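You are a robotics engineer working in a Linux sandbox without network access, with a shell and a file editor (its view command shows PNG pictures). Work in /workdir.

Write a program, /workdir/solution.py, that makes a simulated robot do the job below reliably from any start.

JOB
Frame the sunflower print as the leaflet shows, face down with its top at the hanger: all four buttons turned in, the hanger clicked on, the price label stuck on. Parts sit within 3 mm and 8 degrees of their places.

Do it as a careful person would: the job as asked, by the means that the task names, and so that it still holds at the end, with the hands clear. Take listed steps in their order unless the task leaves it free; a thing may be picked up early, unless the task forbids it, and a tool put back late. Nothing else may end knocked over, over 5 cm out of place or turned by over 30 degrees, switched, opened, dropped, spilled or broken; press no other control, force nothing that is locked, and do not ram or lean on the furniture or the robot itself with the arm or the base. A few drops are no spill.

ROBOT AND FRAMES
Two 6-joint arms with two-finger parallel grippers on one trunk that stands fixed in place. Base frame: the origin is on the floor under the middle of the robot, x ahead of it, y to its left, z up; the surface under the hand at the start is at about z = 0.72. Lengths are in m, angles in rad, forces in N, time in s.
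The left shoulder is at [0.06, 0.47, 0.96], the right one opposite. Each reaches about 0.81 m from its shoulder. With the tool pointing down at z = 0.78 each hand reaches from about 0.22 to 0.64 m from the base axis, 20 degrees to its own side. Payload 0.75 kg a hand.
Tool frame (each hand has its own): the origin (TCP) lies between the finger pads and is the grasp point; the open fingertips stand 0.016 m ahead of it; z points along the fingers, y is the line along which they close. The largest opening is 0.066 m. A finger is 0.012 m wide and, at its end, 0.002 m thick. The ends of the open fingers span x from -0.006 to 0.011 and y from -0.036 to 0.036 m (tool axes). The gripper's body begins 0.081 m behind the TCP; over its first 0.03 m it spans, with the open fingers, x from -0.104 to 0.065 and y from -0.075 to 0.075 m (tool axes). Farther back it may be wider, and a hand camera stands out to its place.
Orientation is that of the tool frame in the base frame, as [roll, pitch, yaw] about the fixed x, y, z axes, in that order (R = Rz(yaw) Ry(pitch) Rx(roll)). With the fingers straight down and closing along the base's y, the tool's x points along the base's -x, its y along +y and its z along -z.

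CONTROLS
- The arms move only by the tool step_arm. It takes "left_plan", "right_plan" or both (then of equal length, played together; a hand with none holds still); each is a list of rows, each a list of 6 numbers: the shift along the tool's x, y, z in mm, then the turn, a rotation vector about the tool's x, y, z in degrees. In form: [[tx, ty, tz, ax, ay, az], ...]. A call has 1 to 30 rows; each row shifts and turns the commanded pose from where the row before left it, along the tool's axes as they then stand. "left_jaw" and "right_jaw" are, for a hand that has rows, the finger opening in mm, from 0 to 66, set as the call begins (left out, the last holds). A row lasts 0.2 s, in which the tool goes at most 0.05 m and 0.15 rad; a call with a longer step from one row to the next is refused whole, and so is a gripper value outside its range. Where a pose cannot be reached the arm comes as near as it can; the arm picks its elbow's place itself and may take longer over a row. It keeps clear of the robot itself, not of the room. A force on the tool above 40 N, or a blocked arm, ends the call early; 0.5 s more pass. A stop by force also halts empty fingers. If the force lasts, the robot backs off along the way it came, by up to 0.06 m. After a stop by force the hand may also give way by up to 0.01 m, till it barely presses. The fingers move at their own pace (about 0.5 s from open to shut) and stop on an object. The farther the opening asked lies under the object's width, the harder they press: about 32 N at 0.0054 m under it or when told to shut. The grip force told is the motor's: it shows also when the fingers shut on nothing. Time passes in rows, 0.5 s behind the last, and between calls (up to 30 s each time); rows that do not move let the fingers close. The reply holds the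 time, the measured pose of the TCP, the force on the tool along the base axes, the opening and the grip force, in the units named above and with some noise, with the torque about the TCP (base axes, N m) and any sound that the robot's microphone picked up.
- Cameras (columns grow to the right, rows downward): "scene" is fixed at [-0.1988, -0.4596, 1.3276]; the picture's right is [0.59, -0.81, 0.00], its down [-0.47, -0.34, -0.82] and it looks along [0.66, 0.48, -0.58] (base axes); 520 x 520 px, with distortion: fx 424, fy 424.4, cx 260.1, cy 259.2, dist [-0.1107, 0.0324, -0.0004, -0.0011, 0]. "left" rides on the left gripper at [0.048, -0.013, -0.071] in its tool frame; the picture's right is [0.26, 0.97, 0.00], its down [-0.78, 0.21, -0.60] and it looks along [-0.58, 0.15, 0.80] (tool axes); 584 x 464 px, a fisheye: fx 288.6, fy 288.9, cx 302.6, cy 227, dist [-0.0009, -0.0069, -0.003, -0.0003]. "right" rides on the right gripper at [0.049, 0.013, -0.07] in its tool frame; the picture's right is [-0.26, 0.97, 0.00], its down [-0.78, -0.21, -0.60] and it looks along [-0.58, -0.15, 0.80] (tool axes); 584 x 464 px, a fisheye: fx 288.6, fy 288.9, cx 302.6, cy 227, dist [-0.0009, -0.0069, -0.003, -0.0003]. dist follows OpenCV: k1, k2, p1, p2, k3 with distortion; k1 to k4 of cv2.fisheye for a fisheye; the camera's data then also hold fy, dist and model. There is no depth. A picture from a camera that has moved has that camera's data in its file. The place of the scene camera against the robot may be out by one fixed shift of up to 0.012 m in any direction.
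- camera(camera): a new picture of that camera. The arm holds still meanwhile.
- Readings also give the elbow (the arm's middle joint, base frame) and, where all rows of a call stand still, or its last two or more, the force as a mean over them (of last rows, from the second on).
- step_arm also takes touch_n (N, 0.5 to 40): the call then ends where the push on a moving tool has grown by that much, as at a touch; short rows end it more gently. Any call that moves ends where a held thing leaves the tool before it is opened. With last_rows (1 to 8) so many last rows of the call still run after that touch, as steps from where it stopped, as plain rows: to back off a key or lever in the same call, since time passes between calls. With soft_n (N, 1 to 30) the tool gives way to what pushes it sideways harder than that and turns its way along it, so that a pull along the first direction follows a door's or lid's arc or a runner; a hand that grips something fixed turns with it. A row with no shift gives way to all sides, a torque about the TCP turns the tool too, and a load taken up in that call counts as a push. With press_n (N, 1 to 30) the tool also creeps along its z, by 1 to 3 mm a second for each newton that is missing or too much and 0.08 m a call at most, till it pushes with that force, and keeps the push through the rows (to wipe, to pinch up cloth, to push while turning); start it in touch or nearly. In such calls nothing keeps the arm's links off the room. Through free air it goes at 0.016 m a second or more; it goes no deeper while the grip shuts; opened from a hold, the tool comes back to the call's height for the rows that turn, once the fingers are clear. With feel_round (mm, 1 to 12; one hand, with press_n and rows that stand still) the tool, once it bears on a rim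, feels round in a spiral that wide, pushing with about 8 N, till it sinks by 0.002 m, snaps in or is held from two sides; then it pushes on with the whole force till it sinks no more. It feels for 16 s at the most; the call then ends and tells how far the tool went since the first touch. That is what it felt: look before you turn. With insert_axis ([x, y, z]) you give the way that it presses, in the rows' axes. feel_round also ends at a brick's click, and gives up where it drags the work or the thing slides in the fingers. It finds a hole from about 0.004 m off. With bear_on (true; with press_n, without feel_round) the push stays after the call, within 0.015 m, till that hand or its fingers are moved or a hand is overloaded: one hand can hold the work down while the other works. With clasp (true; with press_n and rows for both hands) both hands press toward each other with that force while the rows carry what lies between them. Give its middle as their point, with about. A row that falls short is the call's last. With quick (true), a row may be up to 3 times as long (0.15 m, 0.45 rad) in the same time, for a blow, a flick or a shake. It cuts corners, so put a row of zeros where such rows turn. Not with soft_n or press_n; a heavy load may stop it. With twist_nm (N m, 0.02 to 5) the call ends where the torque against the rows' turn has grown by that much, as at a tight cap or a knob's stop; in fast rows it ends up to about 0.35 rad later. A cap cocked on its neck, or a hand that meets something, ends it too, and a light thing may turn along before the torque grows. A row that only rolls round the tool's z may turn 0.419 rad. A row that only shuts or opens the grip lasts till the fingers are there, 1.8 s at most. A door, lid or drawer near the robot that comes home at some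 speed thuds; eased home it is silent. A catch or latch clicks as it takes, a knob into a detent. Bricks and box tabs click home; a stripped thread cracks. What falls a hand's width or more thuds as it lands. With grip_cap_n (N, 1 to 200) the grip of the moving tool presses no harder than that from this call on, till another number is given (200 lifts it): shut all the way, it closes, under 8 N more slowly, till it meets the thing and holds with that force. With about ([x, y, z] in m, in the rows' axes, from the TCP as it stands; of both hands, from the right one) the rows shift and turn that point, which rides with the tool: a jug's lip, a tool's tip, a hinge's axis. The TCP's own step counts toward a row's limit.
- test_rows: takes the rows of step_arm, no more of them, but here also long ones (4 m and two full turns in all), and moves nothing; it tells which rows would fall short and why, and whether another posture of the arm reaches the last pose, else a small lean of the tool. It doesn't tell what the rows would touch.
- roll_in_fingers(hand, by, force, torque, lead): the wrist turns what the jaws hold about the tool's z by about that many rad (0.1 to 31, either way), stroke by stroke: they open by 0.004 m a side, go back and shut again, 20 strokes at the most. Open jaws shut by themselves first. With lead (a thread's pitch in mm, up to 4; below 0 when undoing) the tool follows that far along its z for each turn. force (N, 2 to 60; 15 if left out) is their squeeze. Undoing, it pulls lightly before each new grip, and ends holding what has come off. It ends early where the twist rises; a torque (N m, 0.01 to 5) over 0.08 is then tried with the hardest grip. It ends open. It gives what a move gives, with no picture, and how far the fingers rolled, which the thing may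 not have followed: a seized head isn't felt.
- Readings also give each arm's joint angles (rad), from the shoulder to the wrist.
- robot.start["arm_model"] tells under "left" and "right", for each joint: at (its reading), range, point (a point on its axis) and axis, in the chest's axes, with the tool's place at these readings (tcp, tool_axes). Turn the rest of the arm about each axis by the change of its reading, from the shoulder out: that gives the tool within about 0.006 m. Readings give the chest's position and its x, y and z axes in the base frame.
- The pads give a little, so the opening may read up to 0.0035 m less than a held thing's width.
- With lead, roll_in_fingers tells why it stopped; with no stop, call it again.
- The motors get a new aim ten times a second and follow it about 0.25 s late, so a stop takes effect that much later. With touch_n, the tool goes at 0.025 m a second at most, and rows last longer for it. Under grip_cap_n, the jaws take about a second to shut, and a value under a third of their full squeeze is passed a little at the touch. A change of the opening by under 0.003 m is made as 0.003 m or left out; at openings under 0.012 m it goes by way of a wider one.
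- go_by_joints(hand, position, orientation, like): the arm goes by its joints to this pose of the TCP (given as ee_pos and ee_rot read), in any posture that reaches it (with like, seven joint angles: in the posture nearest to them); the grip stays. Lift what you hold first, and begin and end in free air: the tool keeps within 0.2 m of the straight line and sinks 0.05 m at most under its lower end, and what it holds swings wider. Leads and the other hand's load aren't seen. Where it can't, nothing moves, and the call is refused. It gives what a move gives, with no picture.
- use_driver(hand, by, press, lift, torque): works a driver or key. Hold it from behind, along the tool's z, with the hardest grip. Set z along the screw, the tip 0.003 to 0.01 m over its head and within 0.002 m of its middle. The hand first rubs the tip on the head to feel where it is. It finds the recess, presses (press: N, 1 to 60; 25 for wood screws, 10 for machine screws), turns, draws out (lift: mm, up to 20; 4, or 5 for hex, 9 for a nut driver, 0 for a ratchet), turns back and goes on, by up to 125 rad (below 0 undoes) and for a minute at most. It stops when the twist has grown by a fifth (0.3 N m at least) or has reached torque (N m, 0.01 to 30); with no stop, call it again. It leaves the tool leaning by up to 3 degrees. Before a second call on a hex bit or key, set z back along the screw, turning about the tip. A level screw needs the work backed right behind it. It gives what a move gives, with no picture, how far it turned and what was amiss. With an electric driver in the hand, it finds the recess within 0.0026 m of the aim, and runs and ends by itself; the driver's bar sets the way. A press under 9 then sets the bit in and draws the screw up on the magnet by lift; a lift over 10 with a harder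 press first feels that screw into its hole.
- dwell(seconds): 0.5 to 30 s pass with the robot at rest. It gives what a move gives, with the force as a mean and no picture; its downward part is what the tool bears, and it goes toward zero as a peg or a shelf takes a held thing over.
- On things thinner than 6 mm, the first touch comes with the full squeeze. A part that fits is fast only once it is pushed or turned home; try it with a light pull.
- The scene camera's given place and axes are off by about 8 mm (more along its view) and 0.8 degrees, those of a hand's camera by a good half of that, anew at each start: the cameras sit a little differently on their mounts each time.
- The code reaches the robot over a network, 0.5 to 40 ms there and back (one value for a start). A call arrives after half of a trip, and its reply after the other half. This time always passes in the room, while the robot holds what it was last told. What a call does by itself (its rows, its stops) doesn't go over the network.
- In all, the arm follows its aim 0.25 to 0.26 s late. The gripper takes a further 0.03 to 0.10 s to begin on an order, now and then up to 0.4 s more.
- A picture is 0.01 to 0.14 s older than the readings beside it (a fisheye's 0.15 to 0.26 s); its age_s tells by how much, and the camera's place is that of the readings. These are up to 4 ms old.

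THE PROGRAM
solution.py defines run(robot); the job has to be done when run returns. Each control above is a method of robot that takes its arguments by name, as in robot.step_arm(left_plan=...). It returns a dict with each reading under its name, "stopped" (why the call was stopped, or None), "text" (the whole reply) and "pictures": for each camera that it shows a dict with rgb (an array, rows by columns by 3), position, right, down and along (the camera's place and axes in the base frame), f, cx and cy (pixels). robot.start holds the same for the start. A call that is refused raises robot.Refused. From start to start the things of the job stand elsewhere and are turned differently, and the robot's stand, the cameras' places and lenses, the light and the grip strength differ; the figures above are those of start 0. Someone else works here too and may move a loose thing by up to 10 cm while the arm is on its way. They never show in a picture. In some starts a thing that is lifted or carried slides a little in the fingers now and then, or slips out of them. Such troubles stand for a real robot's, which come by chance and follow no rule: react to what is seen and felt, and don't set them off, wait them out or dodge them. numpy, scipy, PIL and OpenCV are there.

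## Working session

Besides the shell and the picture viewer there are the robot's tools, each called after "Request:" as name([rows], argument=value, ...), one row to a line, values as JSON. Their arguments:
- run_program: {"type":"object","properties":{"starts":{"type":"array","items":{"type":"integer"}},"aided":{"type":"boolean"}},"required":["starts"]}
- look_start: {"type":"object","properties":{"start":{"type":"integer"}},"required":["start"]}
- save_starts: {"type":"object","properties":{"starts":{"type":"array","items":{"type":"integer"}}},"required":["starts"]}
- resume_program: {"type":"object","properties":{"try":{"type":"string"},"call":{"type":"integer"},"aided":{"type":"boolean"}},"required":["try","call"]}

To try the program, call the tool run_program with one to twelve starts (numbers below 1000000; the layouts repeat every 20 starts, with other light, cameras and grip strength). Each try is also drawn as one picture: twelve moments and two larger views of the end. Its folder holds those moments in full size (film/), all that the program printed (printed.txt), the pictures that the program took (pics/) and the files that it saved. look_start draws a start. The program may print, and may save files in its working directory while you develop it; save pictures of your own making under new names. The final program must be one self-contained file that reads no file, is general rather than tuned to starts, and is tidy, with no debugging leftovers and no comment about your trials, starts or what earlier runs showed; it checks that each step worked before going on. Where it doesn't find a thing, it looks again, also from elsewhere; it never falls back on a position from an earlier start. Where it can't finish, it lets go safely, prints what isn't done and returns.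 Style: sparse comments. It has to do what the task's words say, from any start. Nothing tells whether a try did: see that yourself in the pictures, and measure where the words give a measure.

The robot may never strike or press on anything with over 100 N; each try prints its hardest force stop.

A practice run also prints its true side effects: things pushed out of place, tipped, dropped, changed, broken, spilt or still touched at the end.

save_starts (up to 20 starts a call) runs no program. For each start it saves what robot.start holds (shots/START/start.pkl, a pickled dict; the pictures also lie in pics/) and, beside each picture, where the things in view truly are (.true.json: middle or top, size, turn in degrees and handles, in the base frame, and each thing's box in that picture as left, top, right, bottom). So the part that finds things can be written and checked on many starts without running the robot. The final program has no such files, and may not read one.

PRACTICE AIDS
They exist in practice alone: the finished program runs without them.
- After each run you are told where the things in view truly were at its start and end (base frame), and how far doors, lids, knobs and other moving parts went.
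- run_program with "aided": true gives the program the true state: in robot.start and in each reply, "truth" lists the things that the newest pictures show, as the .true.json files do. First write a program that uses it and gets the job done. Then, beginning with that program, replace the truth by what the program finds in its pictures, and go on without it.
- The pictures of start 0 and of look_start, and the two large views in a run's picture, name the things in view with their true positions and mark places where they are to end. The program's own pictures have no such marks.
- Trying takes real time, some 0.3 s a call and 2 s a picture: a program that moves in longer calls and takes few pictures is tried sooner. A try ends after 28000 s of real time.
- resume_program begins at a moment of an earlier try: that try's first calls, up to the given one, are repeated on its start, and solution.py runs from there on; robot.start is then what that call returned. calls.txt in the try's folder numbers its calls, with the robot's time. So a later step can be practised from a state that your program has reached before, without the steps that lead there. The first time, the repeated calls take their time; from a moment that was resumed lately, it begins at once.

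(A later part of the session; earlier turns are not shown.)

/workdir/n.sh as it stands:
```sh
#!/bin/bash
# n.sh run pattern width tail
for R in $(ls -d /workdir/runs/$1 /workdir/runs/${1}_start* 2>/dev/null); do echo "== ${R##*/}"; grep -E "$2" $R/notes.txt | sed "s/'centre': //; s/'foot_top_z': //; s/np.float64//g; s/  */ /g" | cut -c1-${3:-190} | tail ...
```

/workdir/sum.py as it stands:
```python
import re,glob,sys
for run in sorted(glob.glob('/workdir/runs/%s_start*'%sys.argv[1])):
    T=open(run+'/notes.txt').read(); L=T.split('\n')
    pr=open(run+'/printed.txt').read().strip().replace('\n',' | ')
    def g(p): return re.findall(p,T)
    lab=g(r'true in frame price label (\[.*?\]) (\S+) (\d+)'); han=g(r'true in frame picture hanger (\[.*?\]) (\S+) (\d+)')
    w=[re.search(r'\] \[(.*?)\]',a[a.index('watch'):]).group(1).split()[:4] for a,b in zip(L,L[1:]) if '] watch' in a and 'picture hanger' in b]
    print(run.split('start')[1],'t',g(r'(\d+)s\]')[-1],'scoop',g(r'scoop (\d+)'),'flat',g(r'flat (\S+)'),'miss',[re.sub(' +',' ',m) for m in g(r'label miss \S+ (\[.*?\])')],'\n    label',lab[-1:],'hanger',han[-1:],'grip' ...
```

Request:
run_program(starts=[140,141,146,147,150,151,153,156,157,159], aided=true)

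```text
start 140: the program ran to its end; ended at 983 s after 492 calls; force stops 0; side effects: none; picture: runs/073_start140/film.png
truly, at the start (base frame, m): picture frame middle [0.453, -0.057, 0.728], turned -94.0 degrees; glass pane middle [0.439, 0.305, 0.802], turned -77.0 degrees; window mat middle [0.488, -0.243, 0.802], turned -73.0 degrees; sunflower print middle [0.637, 0.324, 0.802], turned -94.0 degrees; backing board middle [0.592, -0.299, 0.802], turned -93.0 degrees; price label middle [0.278, -0.319, 0.795], turned -69.0 degrees; picture hanger middle [0.364, 0.143, 0.725], turned 173.0 degrees; label feeder middle [0.32, -0.303, 0.757], turned -69.0 degrees; sheet holder middle [0.486, -0.244, 0.731], turned -73.0 degrees; top turn button middle [0.364, -0.104, 0.741], turned to 0.0 degrees (shut 0.0, open 90.0); right turn button middle [0.447, -0.118, 0.741], turned to 0.0 degrees (shut 0.0, open 90.0); left turn button middle [0.459, 0.003, 0.741], turned to 0.0 degrees (shut 0.0, open 90.0); sheet holder middle [0.592, -0.299, 0.731], turned -93.0 degrees; hanger block middle [0.34, 0.29, 0.729], turned -90.0 degrees; bottom turn button middle [0.539, -0.043, 0.741], turned to 0.0 degrees (shut 0.0, open 90.0); sheet holder middle [0.44, 0.305, 0.731], turned -77.0 degrees
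truly, at the end (base frame, m): picture frame middle [0.481, -0.009, 0.728], turned -91.0 degrees; backing board middle [0.481, -0.008, 0.733], turned -91.0 degrees; price label middle [0.482, -0.009, 0.735], turned -91.0 degrees; picture hanger middle [0.389, -0.008, 0.738], turned 89.0 degrees; label feeder middle [0.32, -0.303, 0.757], turned -69.0 degrees; hanger block middle [0.34, 0.29, 0.729], turned -90.0 degrees; sheet holder middle [0.439, 0.305, 0.731], turned -77.0 degrees; sheet holder middle [0.484, -0.245, 0.731], turned -73.0 degrees; sheet holder middle [0.592, -0.299, 0.731], turned -94.0 degrees; sheet holder middle [0.637, 0.323, 0.731], turned -94.0 degrees; top turn button middle [0.405, -0.05, 0.741], turned to 90.0 degrees (shut 0.0, open 90.0); right turn button middle [0.468, -0.06, 0.741], turned to 90.0 degrees (shut 0.0, open 90.0)
truly, parts that move: top turn button turns from 0 (shut) to 90 (open) degrees: 0 at the start, 0 to 90 on the way, 90 at the end; right turn button turns from 0 (shut) to 90 (open) degrees: 0 at the start, 0 to 90 on the way, 90 at the end; left turn button turns from 0 (shut) to 90 (open) degrees: 0 at the start, 0 to 90 on the way, 90 at the end; bottom turn button turns from 0 (shut) to 90 (open) degrees: 0 at the start, 0 to 90 on the way, 90 at the end
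The print is framed.

start 141: the program ran to its end; ended at 1094 s after 516 calls; force stops 0; side effects: none; picture: runs/073_start141/film.png
truly, at the start (base frame, m): picture frame middle [0.363, -0.024, 0.728], turned -47.0 degrees; glass pane middle [0.394, 0.353, 0.802], turned -73.0 degrees; window mat middle [0.442, -0.27, 0.802], turned -90.0 degrees; sunflower print middle [0.517, 0.417, 0.802], turned -87.0 degrees; backing board middle [0.527, -0.32, 0.802], turned -94.0 degrees; price label middle [0.26, -0.308, 0.795], turned -59.0 degrees; picture hanger middle [0.308, 0.223, 0.725], turned 50.0 degrees; label feeder middle [0.299, -0.285, 0.757], turned -59.0 degrees; sheet holder middle [0.44, -0.27, 0.731], turned -90.0 degrees; left turn button middle [0.323, 0.022, 0.741], turned to 0.0 degrees (shut 0.0, open 90.0); bottom turn button middle [0.412, 0.049, 0.741], turned to 0.0 degrees (shut 0.0, open 90.0); top turn button middle [0.336, -0.12, 0.741], turned to 0.0 degrees (shut 0.0, open 90.0); sheet holder middle [0.527, -0.32, 0.731], turned -94.0 degrees; right turn button middle [0.403, -0.07, 0.741], turned to 0.0 degrees (shut 0.0, open 90.0); hanger block middle [0.29, 0.34, 0.729], turned -90.0 degrees; sheet holder middle [0.395, 0.353, 0.731], turned -73.0 degrees
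truly, at the end (base frame, m): picture frame middle [0.479, -0.012, 0.728], turned -90.0 degrees; sunflower print middle [0.478, -0.012, 0.731], turned -90.0 degrees; backing board middle [0.479, -0.012, 0.733], turned -90.0 degrees; price label middle [0.481, -0.011, 0.735], turned -90.0 degrees; picture hanger middle [0.387, -0.012, 0.738], turned 90.0 degrees; label feeder middle [0.299, -0.285, 0.757], turned -59.0 degrees; hanger block middle [0.29, 0.34, 0.729], turned -90.0 degrees; sheet holder middle [0.396, 0.353, 0.731], turned -73.0 degrees; sheet holder middle [0.439, -0.27, 0.731], turned -90.0 degrees; sheet holder middle [0.518, 0.417, 0.731], turned -87.0 degrees; sheet holder middle [0.526, -0.32, 0.731], turned -95.0 degrees; top turn button middle [0.403, -0.054, 0.741], turned to 90.0 degrees (shut 0.0, open 90.0); right turn button middle [0.467, -0.063, 0.741], turned to 90.0 degrees (shut 0.0, open 90.0)
truly, parts that move: left turn button turns from 0 (shut) to 90 (open) degrees: 0 at the start, 0 to 90 on the way, 90 at the end; bottom turn button turns from 0 (shut) to 90 (open) degrees: 0 at the start, 0 to 90 on the way, 90 at the end; top turn button turns from 0 (shut) to 90 (open) degrees: 0 at the start, 0 to 90 on the way, 90 at the end; right turn button turns from 0 (shut) to 90 (open) degrees: 0 at the start, 0 to 90 on the way, 90 at the end
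The print is framed.

start 146: the program ran to its end; ended at 957 s after 465 calls; force stops 0; side effects: none; picture: runs/073_start146/film.png
truly, at the start (base frame, m): picture frame middle [0.445, -0.083, 0.728], turned -29.0 degrees; glass pane middle [0.371, 0.345, 0.802], turned -79.0 degrees; window mat middle [0.439, -0.308, 0.802], turned -93.0 degrees; sunflower print middle [0.579, 0.309, 0.802], turned -83.0 degrees; backing board middle [0.527, -0.297, 0.802], turned -91.0 degrees; price label middle [0.255, -0.284, 0.795], turned -92.0 degrees; picture hanger middle [0.394, 0.122, 0.725], turned -97.0 degrees; sheet holder middle [0.437, -0.308, 0.731], turned -93.0 degrees; label feeder middle [0.3, -0.286, 0.757], turned -92.0 degrees; sheet holder middle [0.527, -0.297, 0.731], turned -91.0 degrees; top turn button middle [0.449, -0.183, 0.741], turned to 0.0 degrees (shut 0.0, open 90.0); left turn button middle [0.393, -0.051, 0.741], turned to 0.0 degrees (shut 0.0, open 90.0); bottom turn button middle [0.469, 0.002, 0.741], turned to 0.0 degrees (shut 0.0, open 90.0); right turn button middle [0.497, -0.114, 0.741], turned to 0.0 degrees (shut 0.0, open 90.0); hanger block middle [0.29, 0.29, 0.729], turned -90.0 degrees
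truly, at the end (base frame, m): picture frame middle [0.477, -0.009, 0.728], turned -91.0 degrees; backing board middle [0.477, -0.009, 0.733], turned -91.0 degrees; price label middle [0.476, -0.009, 0.735], turned -91.0 degrees; picture hanger middle [0.386, -0.008, 0.738], turned 89.0 degrees; label feeder middle [0.3, -0.286, 0.757], turned -92.0 degrees; sheet holder middle [0.371, 0.346, 0.731], turned -79.0 degrees; hanger block middle [0.29, 0.29, 0.729], turned -90.0 degrees; sheet holder middle [0.438, -0.308, 0.731], turned -93.0 degrees; sheet holder middle [0.528, -0.297, 0.731], turned -90.0 degrees; sheet holder middle [0.58, 0.309, 0.731], turned -83.0 degrees; top turn button middle [0.401, -0.05, 0.741], turned to 90.0 degrees (shut 0.0, open 90.0); right turn button middle [0.464, -0.06, 0.741], turned to 90.0 degrees (shut 0.0, open 90.0)
truly, parts that move: top turn button turns from 0 (shut) to 90 (open) degrees: 0 at the start, 0 to 90 on the way, 90 at the end; left turn button turns from 0 (shut) to 90 (open) degrees: 0 at the start, 0 to 90 on the way, 90 at the end; bottom turn button turns from 0 (shut) to 90 (open) degrees: 0 at the start, 0 to 90 on the way, 90 at the end; right turn button turns from 0 (shut) to 90 (open) degrees: 0 at the start, 0 to 90 on the way, 90 at the end
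The print is framed.

start 147: the program ran to its end; ended at 1204 s after 602 calls; force stops 0; side effects: none; picture: runs/073_start147/film.png
truly, at the start (base frame, m): picture frame middle [0.476, 0.002, 0.728], turned -82.0 degrees; glass pane middle [0.496, 0.304, 0.802], turned -83.0 degrees; window mat middle [0.516, -0.334, 0.802], turned -114.0 degrees; sunflower print middle [0.634, 0.315, 0.802], turned -107.0 degrees; backing board middle [0.732, -0.311, 0.802], turned -99.0 degrees; price label middle [0.31, -0.364, 0.795], turned -81.0 degrees; picture hanger middle [0.311, 0.279, 0.725], turned -180.0 degrees; label feeder middle [0.355, -0.357, 0.757], turned -81.0 degrees; sheet holder middle [0.515, -0.333, 0.731], turned -114.0 degrees; top turn button middle [0.398, -0.061, 0.741], turned to 0.0 degrees (shut 0.0, open 90.0); left turn button middle [0.47, 0.062, 0.741], turned to 0.0 degrees (shut 0.0, open 90.0); hanger block middle [0.39, 0.24, 0.729], turned -90.0 degrees; right turn button middle [0.482, -0.058, 0.741], turned to 0.0 degrees (shut 0.0, open 90.0); bottom turn button middle [0.558, 0.033, 0.741], turned to 0.0 degrees (shut 0.0, open 90.0); sheet holder middle [0.732, -0.311, 0.731], turned -99.0 degrees
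truly, at the end (base frame, m): picture frame middle [0.479, -0.006, 0.728], turned -90.0 degrees; sunflower print middle [0.478, -0.006, 0.731], turned -90.0 degrees; backing board middle [0.479, -0.007, 0.733], turned -90.0 degrees; price label middle [0.48, -0.007, 0.735], turned -90.0 degrees; picture hanger middle [0.387, -0.006, 0.738], turned 90.0 degrees; label feeder middle [0.355, -0.357, 0.757], turned -81.0 degrees; hanger block middle [0.39, 0.24, 0.729], turned -90.0 degrees; sheet holder middle [0.495, 0.304, 0.731], turned -83.0 degrees; sheet holder middle [0.515, -0.333, 0.731], turned -115.0 degrees; top turn button middle [0.403, -0.048, 0.741], turned to 90.0 degrees (shut 0.0, open 90.0); sheet holder middle [0.632, 0.316, 0.731], turned -107.0 degrees; right turn button middle [0.467, -0.057, 0.741], turned to 90.0 degrees (shut 0.0, open 90.0)
truly, parts that move: top turn button turns from 0 (shut) to 90 (open) degrees: 0 at the start, 0 to 90 on the way, 90 at the end; left turn button turns from 0 (shut) to 90 (open) degrees: 0 at the start, 0 to 90 on the way, 90 at the end; right turn button turns from 0 (shut) to 90 (open) degrees: 0 at the start, 0 to 90 on the way, 90 at the end; bottom turn button turns from 0 (shut) to 90 (open) degrees: 0 at the start, 0 to 90 on the way, 90 at the end
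The print is framed.

start 150: the program ran to its end; ended at 607 s after 217 calls; force stops 0; side effects: none; picture: runs/073_start150/film.png
truly, at the start (base frame, m): picture frame middle [0.447, -0.045, 0.728], turned -76.0 degrees; glass pane middle [0.445, 0.341, 0.802], turned -117.0 degrees; window mat middle [0.486, -0.366, 0.802], turned -77.0 degrees; sunflower print middle [0.619, 0.321, 0.802], turned -86.0 degrees; backing board middle [0.618, -0.327, 0.802], turned -67.0 degrees; price label middle [0.284, -0.335, 0.795], turned -74.0 degrees; picture hanger middle [0.283, 0.167, 0.725], turned 175.0 degrees; left turn button middle [0.435, 0.014, 0.741], turned to 0.0 degrees (shut 0.0, open 90.0); top turn button middle [0.377, -0.116, 0.741], turned to 0.0 degrees (shut 0.0, open 90.0); label feeder middle [0.327, -0.323, 0.757], turned -74.0 degrees; right turn button middle [0.46, -0.105, 0.741], turned to 0.0 degrees (shut 0.0, open 90.0); bottom turn button middle [0.526, -0.005, 0.741], turned to 0.0 degrees (shut 0.0, open 90.0); sheet holder middle [0.484, -0.366, 0.731], turned -77.0 degrees; hanger block middle [0.34, 0.29, 0.729], turned -90.0 degrees; sheet holder middle [0.618, -0.327, 0.731], turned -67.0 degrees; sheet holder middle [0.446, 0.341, 0.731], turned -117.0 degrees
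truly, at the end (base frame, m): picture frame middle [0.407, -0.004, 0.728], turned -90.0 degrees; glass pane middle [0.407, -0.004, 0.726], turned -90.0 degrees; window mat middle [0.407, -0.004, 0.729], turned -90.0 degrees; sunflower print middle [0.354, 0.264, 0.74], turned -161.0 degrees; backing board middle [0.618, -0.327, 0.802], turned -67.0 degrees; price label middle [0.284, -0.335, 0.795], turned -74.0 degrees; picture hanger middle [0.283, 0.167, 0.725], turned 175.0 degrees; label feeder middle [0.327, -0.323, 0.757], turned -74.0 degrees; sheet holder middle [0.442, 0.343, 0.731], turned -116.0 degrees; sheet holder middle [0.485, -0.366, 0.731], turned -76.0 degrees; top turn button middle [0.321, -0.056, 0.741], turned to 0.0 degrees (shut 0.0, open 90.0); sheet holder middle [0.62, 0.321, 0.731], turned -86.0 degrees; left turn button middle [0.409, 0.057, 0.741], turned to 0.0 degrees (shut 0.0, open 90.0); sheet holder middle [0.618, -0.327, 0.731], turned -67.0 degrees; right turn button middle [0.405, -0.064, 0.741], turned to 0.0 degrees (shut 0.0, open 90.0)
truly, parts that move: left turn button turns from 0 (shut) to 90 (open) degrees: 0 at the start, 0 to 0 on the way, 0 at the end; top turn button turns from 0 (shut) to 90 (open) degrees: 0 at the start, 0 to 0 on the way, 0 at the end; right turn button turns from 0 (shut) to 90 (open) degrees: 0 at the start, 0 to 0 on the way, 0 at the end; bottom turn button turns from 0 (shut) to 90 (open) degrees: 0 at the start, 0 to 0 on the way, 0 at the end
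Trying again, since the sunflower print is not seen in the hand.
Trying again, since the sunflower print is not seen in the hand.
Trying again, since the sunflower print is not seen in the hand.
Stopped, since the sunflower print is not seen in the hand. Not done: laying in the sunflower print, tidying up, laying in the backing board, turning in the bottom button, turning in the top button, turning in the right button, turning in the left button, clicking on the hanger, sticking on the label, the last check.

start 151: the program ran to its end; ended at 994 s after 518 calls; force stops 0; side effects: none; picture: runs/073_start151/film.png
truly, at the start (base frame, m): picture frame middle [0.402, -0.059, 0.728], turned -96.0 degrees; glass pane middle [0.466, 0.332, 0.802], turned -76.0 degrees; window mat middle [0.538, -0.272, 0.802], turned -103.0 degrees; sunflower print middle [0.563, 0.32, 0.802], turned -90.0 degrees; backing board middle [0.653, -0.287, 0.802], turned -70.0 degrees; price label middle [0.269, -0.266, 0.795], turned -93.0 degrees; picture hanger middle [0.381, 0.207, 0.725], turned 115.0 degrees; label feeder middle [0.315, -0.268, 0.757], turned -93.0 degrees; sheet holder middle [0.537, -0.272, 0.731], turned -103.0 degrees; left turn button middle [0.411, 0.002, 0.741], turned to 0.0 degrees (shut 0.0, open 90.0); right turn button middle [0.393, -0.119, 0.741], turned to 0.0 degrees (shut 0.0, open 90.0); top turn button middle [0.311, -0.101, 0.741], turned to 0.0 degrees (shut 0.0, open 90.0); sheet holder middle [0.653, -0.287, 0.731], turned -70.0 degrees; bottom turn button middle [0.489, -0.048, 0.741], turned to 0.0 degrees (shut 0.0, open 90.0); hanger block middle [0.34, 0.29, 0.729], turned -90.0 degrees
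truly, at the end (base frame, m): picture frame middle [0.479, -0.007, 0.728], turned -91.0 degrees; sunflower print middle [0.478, -0.007, 0.731], turned -91.0 degrees; backing board middle [0.479, -0.008, 0.733], turned -91.0 degrees; price label middle [0.479, -0.01, 0.735], turned -90.0 degrees; picture hanger middle [0.387, -0.006, 0.738], turned 89.0 degrees; label feeder middle [0.315, -0.268, 0.757], turned -93.0 degrees; hanger block middle [0.34, 0.29, 0.729], turned -90.0 degrees; sheet holder middle [0.468, 0.332, 0.731], turned -75.0 degrees; sheet holder middle [0.529, -0.271, 0.731], turned -99.0 degrees; sheet holder middle [0.565, 0.32, 0.731], turned -90.0 degrees; top turn button middle [0.402, -0.048, 0.741], turned to 90.0 degrees (shut 0.0, open 90.0); right turn button middle [0.466, -0.058, 0.741], turned to 90.0 degrees (shut 0.0, open 90.0); sheet holder middle [0.643, -0.291, 0.731], turned -71.0 degrees
truly, parts that move: left turn button turns from 0 (shut) to 90 (open) degrees: 0 at the start, 0 to 90 on the way, 90 at the end; right turn button turns from 0 (shut) to 90 (open) degrees: 0 at the start, 0 to 90 on the way, 90 at the end; top turn button turns from 0 (shut) to 90 (open) degrees: 0 at the start, 0 to 90 on the way, 90 at the end; bottom turn button turns from 0 (shut) to 90 (open) degrees: 0 at the start, 0 to 90 on the way, 90 at the end
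The print is framed.

start 153: the program ran to its end; ended at 1062 s after 534 calls; force stops 0; side effects: none; picture: runs/073_start153/film.png
truly, at the start (base frame, m): picture frame middle [0.389, -0.051, 0.728], turned -92.0 degrees; glass pane middle [0.464, 0.325, 0.802], turned -95.0 degrees; window mat middle [0.522, -0.261, 0.802], turned -108.0 degrees; sunflower print middle [0.587, 0.413, 0.802], turned -66.0 degrees; backing board middle [0.68, -0.268, 0.802], turned -79.0 degrees; price label middle [0.297, -0.309, 0.795], turned -60.0 degrees; picture hanger middle [0.408, 0.113, 0.725], turned -155.0 degrees; left turn button middle [0.393, 0.009, 0.741], turned to 0.0 degrees (shut 0.0, open 90.0); bottom turn button middle [0.475, -0.034, 0.741], turned to 0.0 degrees (shut 0.0, open 90.0); top turn button middle [0.301, -0.101, 0.741], turned to 0.0 degrees (shut 0.0, open 90.0); right turn button middle [0.385, -0.112, 0.741], turned to 0.0 degrees (shut 0.0, open 90.0); label feeder middle [0.337, -0.286, 0.757], turned -60.0 degrees; sheet holder middle [0.521, -0.261, 0.731], turned -108.0 degrees; hanger block middle [0.34, 0.34, 0.729], turned -90.0 degrees; sheet holder middle [0.466, 0.325, 0.731], turned -95.0 degrees; framing leaflet middle [0.725, 0.045, 0.853], turned -90.0 degrees
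truly, at the end (base frame, m): picture frame middle [0.476, -0.012, 0.728], turned -91.0 degrees; sunflower print middle [0.476, -0.012, 0.731], turned -91.0 degrees; backing board middle [0.476, -0.012, 0.733], turned -91.0 degrees; price label middle [0.477, -0.013, 0.735], turned -91.0 degrees; picture hanger middle [0.384, -0.011, 0.738], turned 89.0 degrees; label feeder middle [0.337, -0.286, 0.757], turned -60.0 degrees; hanger block middle [0.34, 0.34, 0.729], turned -90.0 degrees; sheet holder middle [0.464, 0.326, 0.731], turned -96.0 degrees; sheet holder middle [0.52, -0.261, 0.731], turned -108.0 degrees; sheet holder middle [0.587, 0.414, 0.731], turned -66.0 degrees; top turn button middle [0.4, -0.053, 0.741], turned to 90.0 degrees (shut 0.0, open 90.0); right turn button middle [0.464, -0.062, 0.741], turned to 90.0 degrees (shut 0.0, open 90.0)
truly, parts that move: left turn button turns from 0 (shut) to 90 (open) degrees: 0 at the start, 0 to 90 on the way, 90 at the end; bottom turn button turns from 0 (shut) to 90 (open) degrees: 0 at the start, 0 to 90 on the way, 90 at the end; top turn button turns from 0 (shut) to 90 (open) degrees: 0 at the start, 0 to 90 on the way, 90 at the end; right turn button turns from 0 (shut) to 90 (open) degrees: 0 at the start, 0 to 90 on the way, 90 at the end
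The print is framed.

start 156: the program ran to its end; ended at 974 s after 461 calls; force stops 0; side effects: none; picture: runs/073_start156/film.png
truly, at the start (base frame, m): picture frame middle [0.399, -0.058, 0.728], turned -90.0 degrees; glass pane middle [0.465, 0.305, 0.802], turned -79.0 degrees; window mat middle [0.481, -0.313, 0.802], turned -97.0 degrees; sunflower print middle [0.579, 0.359, 0.802], turned -87.0 degrees; backing board middle [0.613, -0.279, 0.802], turned -55.0 degrees; price label middle [0.294, -0.341, 0.795], turned -66.0 degrees; picture hanger middle [0.383, 0.19, 0.725], turned 18.0 degrees; left turn button middle [0.401, 0.002, 0.741], turned to 0.0 degrees (shut 0.0, open 90.0); top turn button middle [0.313, -0.11, 0.741], turned to 0.0 degrees (shut 0.0, open 90.0); right turn button middle [0.396, -0.119, 0.741], turned to 0.0 degrees (shut 0.0, open 90.0); bottom turn button middle [0.485, -0.039, 0.741], turned to 0.0 degrees (shut 0.0, open 90.0); label feeder middle [0.335, -0.322, 0.757], turned -66.0 degrees; sheet holder middle [0.479, -0.312, 0.731], turned -97.0 degrees; hanger block middle [0.34, 0.29, 0.729], turned -90.0 degrees; sheet holder middle [0.613, -0.279, 0.731], turned -55.0 degrees; sheet holder middle [0.467, 0.305, 0.731], turned -79.0 degrees
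truly, at the end (base frame, m): picture frame middle [0.475, -0.005, 0.728], turned -90.0 degrees; backing board middle [0.475, -0.005, 0.733], turned -90.0 degrees; price label middle [0.476, -0.006, 0.735], turned -90.0 degrees; picture hanger middle [0.384, -0.005, 0.738], turned 90.0 degrees; label feeder middle [0.335, -0.322, 0.757], turned -66.0 degrees; hanger block middle [0.34, 0.29, 0.729], turned -90.0 degrees; sheet holder middle [0.465, 0.305, 0.731], turned -79.0 degrees; sheet holder middle [0.475, -0.312, 0.731], turned -97.0 degrees; sheet holder middle [0.58, 0.359, 0.731], turned -87.0 degrees; sheet holder middle [0.612, -0.28, 0.731], turned -55.0 degrees; top turn button middle [0.4, -0.047, 0.741], turned to 90.0 degrees (shut 0.0, open 90.0); right turn button middle [0.464, -0.056, 0.741], turned to 90.0 degrees (shut 0.0, open 90.0)
truly, parts that move: left turn button turns from 0 (shut) to 90 (open) degrees: 0 at the start, 0 to 90 on the way, 90 at the end; top turn button turns from 0 (shut) to 90 (open) degrees: 0 at the start, 0 to 90 on the way, 90 at the end; right turn button turns from 0 (shut) to 90 (open) degrees: 0 at the start, 0 to 90 on the way, 90 at the end; bottom turn button turns from 0 (shut) to 90 (open) degrees: 0 at the start, 0 to 90 on the way, 90 at the end
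The print is framed.

start 157: the program ran to its end; ended at 1035 s after 545 calls; force stops 0; side effects: none; picture: runs/073_start157/film.png
truly, at the start (base frame, m): picture frame middle [0.445, -0.052, 0.728], turned -66.0 degrees; glass pane middle [0.446, 0.35, 0.802], turned -121.0 degrees; window mat middle [0.444, -0.316, 0.802], turned -61.0 degrees; sunflower print middle [0.565, 0.314, 0.802], turned -87.0 degrees; backing board middle [0.661, -0.25, 0.802], turned -117.0 degrees; price label middle [0.249, -0.332, 0.795], turned -90.0 degrees; picture hanger middle [0.399, 0.235, 0.725], turned 56.0 degrees; left turn button middle [0.422, 0.004, 0.741], turned to 0.0 degrees (shut 0.0, open 90.0); label feeder middle [0.294, -0.332, 0.757], turned -90.0 degrees; bottom turn button middle [0.515, 0.002, 0.741], turned to 0.0 degrees (shut 0.0, open 90.0); top turn button middle [0.389, -0.135, 0.741], turned to 0.0 degrees (shut 0.0, open 90.0); sheet holder middle [0.442, -0.317, 0.731], turned -61.0 degrees; right turn button middle [0.468, -0.108, 0.741], turned to 0.0 degrees (shut 0.0, open 90.0); hanger block middle [0.34, 0.29, 0.729], turned -90.0 degrees; sheet holder middle [0.447, 0.349, 0.731], turned -121.0 degrees; sheet holder middle [0.567, 0.314, 0.731], turned -87.0 degrees
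truly, at the end (base frame, m): picture frame middle [0.483, -0.012, 0.728], turned -90.0 degrees; sunflower print middle [0.482, -0.012, 0.731], turned -90.0 degrees; backing board middle [0.483, -0.011, 0.733], turned -90.0 degrees; price label middle [0.483, -0.012, 0.735], turned -91.0 degrees; picture hanger middle [0.391, -0.011, 0.738], turned 89.0 degrees; label feeder middle [0.294, -0.332, 0.757], turned -90.0 degrees; hanger block middle [0.34, 0.29, 0.729], turned -90.0 degrees; sheet holder middle [0.447, 0.349, 0.731], turned -121.0 degrees; sheet holder middle [0.443, -0.317, 0.731], turned -62.0 degrees; sheet holder middle [0.567, 0.315, 0.731], turned -87.0 degrees; top turn button middle [0.406, -0.053, 0.741], turned to 90.0 degrees (shut 0.0, open 90.0); right turn button middle [0.47, -0.062, 0.741], turned to 90.0 degrees (shut 0.0, open 90.0)
truly, parts that move: left turn button turns from 0 (shut) to 90 (open) degrees: 0 at the start, 0 to 90 on the way, 90 at the end; bottom turn button turns from 0 (shut) to 90 (open) degrees: 0 at the start, 0 to 90 on the way, 90 at the end; top turn button turns from 0 (shut) to 90 (open) degrees: 0 at the start, 0 to 90 on the way, 90 at the end; right turn button turns from 0 (shut) to 90 (open) degrees: 0 at the start, 0 to 90 on the way, 90 at the end
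The print is framed.

start 159: the program ran to its end; ended at 1338 s after 612 calls; force stops 0; side effects: none; picture: runs/073_start159/film.png
truly, at the start (base frame, m): picture frame middle [0.454, -0.065, 0.728], turned -101.0 degrees; glass pane middle [0.437, 0.348, 0.802], turned -107.0 degrees; window mat middle [0.535, -0.314, 0.802], turned -99.0 degrees; sunflower print middle [0.557, 0.366, 0.802], turned -102.0 degrees; backing board middle [0.67, -0.32, 0.802], turned -128.0 degrees; price label middle [0.264, -0.357, 0.795], turned -92.0 degrees; picture hanger middle [0.375, 0.193, 0.725], turned -47.0 degrees; label feeder middle [0.31, -0.359, 0.757], turned -92.0 degrees; right turn button middle [0.44, -0.124, 0.741], turned to 0.0 degrees (shut 0.0, open 90.0); sheet holder middle [0.533, -0.314, 0.731], turned -99.0 degrees; left turn button middle [0.468, -0.006, 0.741], turned to 0.0 degrees (shut 0.0, open 90.0); top turn button middle [0.359, -0.099, 0.741], turned to 0.0 degrees (shut 0.0, open 90.0); bottom turn button middle [0.542, -0.063, 0.741], turned to 0.0 degrees (shut 0.0, open 90.0); sheet holder middle [0.67, -0.32, 0.731], turned -128.0 degrees; hanger block middle [0.34, 0.29, 0.729], turned -90.0 degrees; sheet holder middle [0.439, 0.347, 0.731], turned -107.0 degrees
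truly, at the end (base frame, m): picture frame middle [0.472, -0.005, 0.728], turned -90.0 degrees; sunflower print middle [0.471, -0.004, 0.731], turned -90.0 degrees; backing board middle [0.473, -0.005, 0.733], turned -90.0 degrees; price label middle [0.474, -0.005, 0.735], turned -90.0 degrees; picture hanger middle [0.38, -0.005, 0.738], turned 90.0 degrees; label feeder middle [0.31, -0.359, 0.757], turned -92.0 degrees; hanger block middle [0.34, 0.29, 0.729], turned -90.0 degrees; sheet holder middle [0.439, 0.347, 0.731], turned -107.0 degrees; sheet holder middle [0.532, -0.314, 0.731], turned -99.0 degrees; sheet holder middle [0.559, 0.365, 0.731], turned -102.0 degrees; top turn button middle [0.396, -0.047, 0.741], turned to 90.0 degrees (shut 0.0, open 90.0); right turn button middle [0.46, -0.056, 0.741], turned to 90.0 degrees (shut 0.0, open 90.0)
truly, parts that move: right turn button turns from 0 (shut) to 90 (open) degrees: 0 at the start, 0 to 90 on the way, 90 at the end; left turn button turns from 0 (shut) to 90 (open) degrees: 0 at the start, 0 to 90 on the way, 90 at the end; top turn button turns from 0 (shut) to 90 (open) degrees: 0 at the start, 0 to 90 on the way, 90 at the end; bottom turn button turns from 0 (shut) to 90 (open) degrees: 0 at the start, 0 to 90 on the way, 90 at the end
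Trying again, since the backing board did not sink into the frame.
The print is framed.
```

```bash
cd /workdir && python sum.py 073; ./n.sh 073_start150 '.' 170 400 | awk -F'[[ ]' '$2>=130' | grep -v 'option\|settle' | head -50
```

```text
140 t 983 scoop ['74'] flat ['0.740'] miss ['[0.3181 1.2543]', '[0.482 0.8178]'] 
    label [('[-0.  1. 15.]', '0.000', '0')] hanger [('[  0.6 -92.   18. ]', '180.000', '0')] grip [['-1.1', '2.', '0.9', '-58.9']] gaps ['21.100'] stops 0 short 0 
     The print is framed.
141 t 1094 scoop ['76'] flat ['0.742'] miss ['[4.5205 4.0197]', '[-2.0024 -2.4849]', '[-2.2376 -3.43 ]', '[-1.1179 1.7814]', '[-0.5245 2.2272]'] 
    label [('[-1.  2. 15.]', '0.000', '0')] hanger [('[ -0. -92.  18.]', '179.000', '0')] grip [['0.6', '1.4', '1.8', '-71.5']] gaps ['38.900', '21.100'] stops 0 short 0 
     The print is framed.
146 t 957 scoop ['72'] flat ['0.773'] miss ['[ 0.2605 -1.4743]', '[-0.0324 -1.5664]'] 
    label [('[ 0. -1. 15.]', '0.000', '0')] hanger [('[ -0.4 -91.   18. ]', '180.000', '0')] grip [['-0.5', '2.6', '1.6', '-64.6']] gaps ['21.100'] stops 0 short 0 
     The print is framed.
147 t 1204 scoop ['74'] flat ['0.742'] miss ['[0.0773 0.3333]', '[0.8304 1.1139]'] 
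    label [('[ 1.  1. 15.]', '0.000', '0')] hanger [('[ -0. -92.  18.]', '180.000', '0')] grip [['-1.7', '1.9', '0.7', '-44.1']] gaps ['21.100'] stops 0 short 0 
     The print is framed.
150 t 607 scoop [] flat [] miss [] 
    label [] hanger [] grip [] gaps [] stops 1 short 0 
     Trying again, since the sunflower print is not seen in the hand. | Trying again, since the sunflower print is not seen in the hand. | Trying again, since the sunflower print is not seen in the hand. | Stopped, since the sunflower print is not seen in the hand. Not done: laying in the sunflower print, tidying up, laying in the backing board, turning in the bottom button, turning in the top button, 
151 t 994 scoop ['64'] flat ['0.771'] miss ['[1.3169 0.1668]', '[2.1701 0.3289]'] 
    label [('[ 3.   0.1 15. ]', '1.000', '0')] hanger [('[  0.6 -92.   18. ]', '180.000', '0')] grip [['0.3', '1.', '1.3', '-116.9']] gaps ['21.100'] stops 0 short 0 
     The print is framed.
153 t 1062 scoop ['74'] flat ['0.748'] miss ['[0.8946 0.5172]', '[1.4337 0.9719]'] 
    label [('[ 1.  1. 15.]', '0.000', '0')] hanger [('[  0.6 -92.   18. ]', '180.000', '0')] grip [['0.6', '1.', '0.5', '-102.8']] gaps ['21.000'] stops 0 short 0 
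     The print is framed.
156 t 974 scoop ['76'] flat ['0.748'] miss ['[0.3433 0.993 ]', '[1.2237 0.1727]'] 
    label [('[ 1.  1. 15.]', '0.000', '0')] hanger [('[ -0. -92.  18.]', '180.000', '0')] grip [['-0.6', '0.7', '1.4', '-49.3']] gaps ['38.800', '21.000'] stops 0 short 0 
     The print is framed.
157 t 1035 scoop ['80'] flat ['0.735'] miss ['[ 0.3287 -0.7128]', '[0.6604 0.2979]'] 
    label [('[ 0.  0. 15.]', '-1.000', '0')] hanger [('[ -0. -91.  18.]', '179.000', '0')] grip [['0.2', '2.1', '0.8', '-113.7']] gaps ['38.900', '21.200'] stops 0 short 0 
     The print is framed.
159 t 1338 scoop ['64'] flat ['0.769'] miss ['[0.0445 0.8515]', '[0.4164 1.618 ]'] 
    label [('[ 0.  2. 15.]', '0.000', '0')] hanger [('[  1. -92.  18.]', '180.000', '0')] grip [['-0.3', '0.4', '1.6', '-68.']] gaps ['21.200'] stops 0 short 0 
     Trying again, since the backing board did not sink into the frame. | The print is framed.
[130 304s] watch [0.96 0.9 ] [-0.4 0.3 -0. 0.1 0.4 1.3] at [ 1. 9.9 46.2] frame [412.7 0.3 720.3] -89.219
[130 304s] true in frame window mat [ 1. 10. 46.] 0.000 30 [0.727, 0.805] [0.408, -0.005, 0.728] -90.000
[130 304s] entered [[-49.8, 75.5, 0.0], [52.2, 75.2, -0.1]]
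[130 304s] dumped step5
[130 304s] dumped entered1
[130 304s] best frame 1.010
[133 314s] moved window mat [0.411, -0.006, 0.748] -90.0 -> [0.408, -0.006, 0.729] -90.0 tilt 0
[139 326s] inspect [0.99 0.85] [0.86 0.86 0.86 0.86 0.87 0.86] xy [ 0.3 -0.2] z [1.6 1.4 0.5 0.6] frame [411.3 1.2 719.7]
[139 326s] true in frame window mat [0. 0. 9.] 0.000 0 [0.727, 0.73] [0.407, -0.004, 0.728] -90.000
[139 326s] dumped step6
[139 326s] dumped step7
[143 340s] find sunflower print [(1.0), (1.0)] [0.6191 0.3304 0.8006] -85.288
[143 340s] truth sunflower print {[0.619, 0.321, 0.802], 'yaw': -86.0, 'tilt': 89, [0.726, 0.878]}
[143 340s] best frame 1.014
[143 340s] best frame 1.014
[143 340s] best frame 1.009
[143 340s] best frame 1.021
[143 340s] best frame 1.021
[143 340s] best frame 1.017
[143 340s] best sunflower print 103.381
[147 351s] gap 0.900 [ 0.5575 -0.3707 1.5863 4.2051 1.6645 -1.2325]
[148 354s] moved sunflower print [0.619, 0.321, 0.802] -86.0 -> [0.617, 0.322, 0.833] -86.0 tilt 89
[148 354s] holder [0.62, 0.321, 0.731] -86.000 0
[149 361s] moved sunflower print [0.617, 0.322, 0.833] -86.0 -> [0.582, 0.205, 0.959] 138.0 tilt 126
[150 368s] moved sunflower print [0.582, 0.205, 0.959] 138.0 -> [0.48, 0.048, 0.841] -43.0 tilt 58
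[151 372s] moved sunflower print [0.48, 0.048, 0.841] -43.0 -> [0.423, 0.002, 0.803] -86.0 tilt 30
[154 378s] watch [0.93 0.15] [ 2.3 -1. 0.7 -7.3 1.6 61.3] at [ 2.1 14.7 84. ] frame [407.7 0.5 718.5] -89.729
[154 378s] true in frame sunflower print [-6. 16. 83.] 4.000 30 [0.763, 0.843] [0.407, -0.004, 0.728] -90.000
[154 378s] TROUBLE bring_sheet the sunflower print is not seen in the hand 
[155 380s] moved sunflower print [0.423, 0.002, 0.803] -86.0 -> [0.423, 0.004, 0.831] -86.0 tilt 30
[158 390s] moved sunflower print [0.423, 0.004, 0.832] -86.0 -> [0.421, 0.296, 0.885] 69.0 tilt 100
[159 396s] moved sunflower print [0.421, 0.296, 0.885] 69.0 -> [0.302, 0.373, 0.914] 179.0 tilt 90
[163 413s] frame 0.909 [1.0, 1.0] [412.2542 0.2844 719.9921] -89.878
[168 434s] moved sunflower print [0.302, 0.373, 0.915] 179.0 -> [0.45, 0.247, 0.863] 32.0 tilt 87
[169 440s] moved sunflower print [0.45, 0.247, 0.863] 32.0 -> [0.429, 0.005, 0.8] -85.0 tilt 30
[172 446s] watch [0.92 0.12] [ 5. -0. 0.2 -0.6 -0.4 15.4] at [ 5.5 14.6 85.8] frame [407.8 0.7 718.7] -89.646
[172 446s] true in frame sunflower print [-9. 22. 81.] 5.000 30 [0.761, 0.842] [0.407, -0.004, 0.728] -90.000
[172 446s] TROUBLE bring_sheet the sunflower print is not seen in the hand 
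[173 448s] moved sunflower print [0.429, 0.005, 0.801] -85.0 -> [0.429, 0.005, 0.831] -85.0 tilt 30
[176 457s] moved sunflower print [0.429, 0.004, 0.832] -85.0 -> [0.42, 0.3, 0.881] 73.0 tilt 102
[177 463s] moved sunflower print [0.42, 0.3, 0.881] 73.0 -> [0.306, 0.373, 0.908] 179.0 tilt 90
[181 480s] frame 0.911 [1.0, 1.0] [412.1132 0.2165 719.9721] -89.800
[186 502s] moved sunflower print [0.306, 0.373, 0.908] 179.0 -> [0.45, 0.247, 0.857] 32.0 tilt 87
[187 508s] moved sunflower print [0.45, 0.247, 0.857] 32.0 -> [0.429, 0.005, 0.799] -85.0 tilt 30
[190 513s] watch [0.91 0.14] [ 3.1 3.9 4.3 -31. -17. 10.9] at [ 4.7 10.1 82.2] frame [407.8 1. 720.1] -89.530
[190 513s] true in frame sunflower print [-9. 22. 81.] 5.000 30 [0.76, 0.841] [0.407, -0.004, 0.728] -90.000
[190 513s] TROUBLE bring_sheet the sunflower print is not seen in the hand 
[191 515s] moved sunflower print [0.429, 0.005, 0.801] -85.0 -> [0.429, 0.004, 0.828] -85.0 tilt 30
[194 525s] moved sunflower print [0.429, 0.004, 0.829] -85.0 -> [0.421, 0.302, 0.879] 73.0 tilt 102
[195 530s] moved sunflower print [0.421, 0.302, 0.879] 73.0 -> [0.354, 0.264, 0.74] -161.0 tilt 172
```

```bash
cd /workdir && sed -n 176,305p src/f_sheets.py
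```

```text
def bring_sheet(job, sheet):
    """Take the sheet and set its far edge into the rebate."""
    frame = job.frame
    place_frame(job, FILLING, 16, 10)
    if not (sheet.arm and sheet.arm.load):
        take_sheet(job, sheet)
    arm = sheet.arm
    arm.travel(arm.joints(frame.pose @ laying(frame, sheet, offset=Z * 0.035) @ inv(arm.load[1])))
    overlook(job, arm.other, 0.03)
    watch(job, arm, CARRIED)
    side = 1 if frame.centre[1] > 0 else -1
    for side in (side, side, -side):
        try:
            if enter(job, arm, side):
                return
            note('NOT ENTERED')
        except Trouble:
            if arm.load:
                raise
            return withdraw(job)


def let_down(job, arm):
    frame, (sheet, grip) = job.frame, arm.load
    *way, out = release(arm, frame, grip)
    arm.load, sheet.contrast = None, (0.5, 0.5, -0.4)
    arm.grip(CHUTE)
    arm.through(way, free=False)
    arm.line(out, 0.0015)
    arm.line(out @ shift(z=-0.06), jaw=OPEN)


def seated(job, sheet):
    """Measure the sheet on the frame with both cameras; tells whether it lies flat in the rebate."""
    frame, arm, fits = job.frame, sheet.arm, []
    rim = apply(frame.pose, outline(corners(120, 170, 16), 0.03)[0])
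    arm.travel(arm.vantage(rim, yaw_of(frame.pose) + (-90 - 35 * arm.sign) * DEG, 48 * DEG, 0.2), OPEN)
    overlook(job, arm.other)
    own, other = arm.look(), arm.other.look()
    seat, spread = laying(frame, sheet, slope=0), np.repeat([5 * MM, 0.04], 3)
    fit_together([frame], [SNUG], own, other)
    for x, y, yaw in ((0, 0, 0), (0, -4, 0), (-6, -4, -4), (6, -4, 4), (-12, -4, -6), (12, -4, 6)):
        sheet.pose = frame.pose @ flat(x * MM, y * MM, yaw * DEG, -y * MM) @ seat
        fits.append((fit(sheet, [own, other], spread, (10, 6, 4, 3, 2), [frame]), sheet.pose))
    sheet.pose = max(fits, key=lambda option: option[0])[1]
    shares = fit_together([frame, sheet], [SNUG, spread], own, other, (4, 3, 2, 1.5))
    miss = apply(inv(frame.pose) @ sheet.pose, corners(*sheet.SIZE, 0)) - apply(seat, corners(*sheet.SIZE, 0))
    note('inspect', np.round(shares, 2), np.round([f[0] for f in fits], 2), 'xy', (miss.mean(0)[:2] / MM).round(1), 'z', (miss[:, 2] / MM).round(1), 'frame', (frame.centre / MM).round(1))
    keep(own, [frame, sheet])
    keep(other, [frame, sheet])
    trl(sheet.name)
    if min(shares) < 0.5:
        raise Trouble('the %s does not lie on the frame' % sheet.name)
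    return miss[:, 2].max() < 3 * MM


def coax(job, sheet, outward, height):
    """Slide both fingertips over a rail, pushing the sheet's edge off it."""
    frame, arm, options = job.frame, sheet.arm, []
    wall = np.abs(outward[:2]) @ frame.REBATE / 2 * MM
    rim = apply(inv(frame.pose) @ sheet.pose, corners(*sheet.SIZE, 0))
    edge = max(rim @ outward)
    backed = rim[rim @ outward < 0, 2].max() < frame.TOP * MM + sheet.thickness / 2 - MM
    jaw = OPEN if outward[0] else 0.046
    for half, lean in itertools.product((1, -1), (0, 10, 20, 30)):
        touch = turn(np.cross(Z, outward) * -lean * DEG) @ facing(-Z, np.cross(Z, outward) * half)
        touch = touch @ shift(*-TIP + X * 5.5 * MM * np.sign(touch[:3, 0] @ outward))
        stop = wall - (4 if backed else 1) * MM + sheet.thickness * np.tan((lean + 10) * DEG)
        steps = (edge + 5 * MM, 0.035), (edge + 5 * MM, height + MM), (stop, height), (wall + 5 * MM, 0.035)
        poses = [frame.pose @ shift(*outward * far + Z * (frame.TOP * MM + up)) @ touch for far, up in steps]
        options.append((arm.ease(poses, [frame], jaw, margin=0) * (1 - lean / 35), poses))
    above, start, end, away = best(options, sheet.name)[0]
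    arm.other.park()
    arm.travel(arm.joints(above), jaw, 0.01)
    arm.line(start, 0.006)
    arm.settle(start, within=0.7 * MM)
    arm.line(end, 0.002, free=False)
    note('coax', outward, edge / MM, backed, apply(inv(frame.pose) @ arm.pose, TIP) / MM, apply(inv(frame.pose) @ end, TIP) / MM)
    arm.line(away)


def seat_sheet(job, sheet):
    """Let the sheet down and coax it until it lies flat."""
    frame, heights = job.frame, [0, -1, 0.5, -2, 0, -1, 1]
    sides, urge = np.array([X, -X, Y, -Y]), np.array([3.0, 3.0, 1.0, 1.0])
    if sheet.arm.load:
        checkpoint(job, 'entered%d' % len(frame.filled))
        let_down(job, sheet.arm)
    while not seated(job, sheet):
        if not heights:
            raise Trouble('the %s did not sink into the frame' % sheet.name)
        rim = apply(inv(frame.pose) @ sheet.pose, corners(*sheet.SIZE, 0))
        over = (rim @ sides.T).max(0) - np.repeat(frame.REBATE, 2) / 2 * MM
        raised = (rim[:, 2] - rim[:, 2].mean()) @ (rim @ sides.T > 0)
        k = ((over + 0.3 * raised) * urge).argmax()
        urge[k] /= 2
        coax(job, sheet, sides[k], heights.pop(0) * MM)
    frame.filled.append(sheet)


def put_back(job, sheet):
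    """Slide a holder that was drawn near back toward its place."""
    holder, arm = sheet.holder, sheet.arm
    if length(holder.centre - holder.home[:3, 3]) < 0.028:
        return
    for _ in range(3):
        arm.other.park()
        top = apply(holder.pose, corners(124, 68, 22))
        arm.travel(arm.vantage(top, yaw_of(holder.pose) - np.pi / 2, 60 * DEG, 0.22), OPEN)
        yaws = yaw_of(holder.pose) + np.arange(-24, 25, 1.5) * DEG
        view = arm.look()
        score, found = search(holder, [view], holder.centre, 0.035, yaws, 1.5 * MM)
        way = change(found, holder.home)
        note('holder', score, found[:2, 3], yaw_of(found) / DEG, 'way', way[:2] / MM, way[5] / DEG)
        trh(sheet)
        keep(view, [])
        if score < 0.3:
            raise Trouble('the %s was not found' % holder.name)
        holder.pose = found
        if length(way[:2]) < 0.036 and abs(way[5]) < 20 * DEG:
            return
        spots = [(shift(0, y * MM, z * MM), merit) for y, z, merit in ((-42, 19, 1), (16, 22, 0.6), (-18, 22, 0.4))]
        slide(job, holder, spots, holder.home @ shift(y=-0.014))
    raise Trouble('the %s did not slide back' % holder.name)
```

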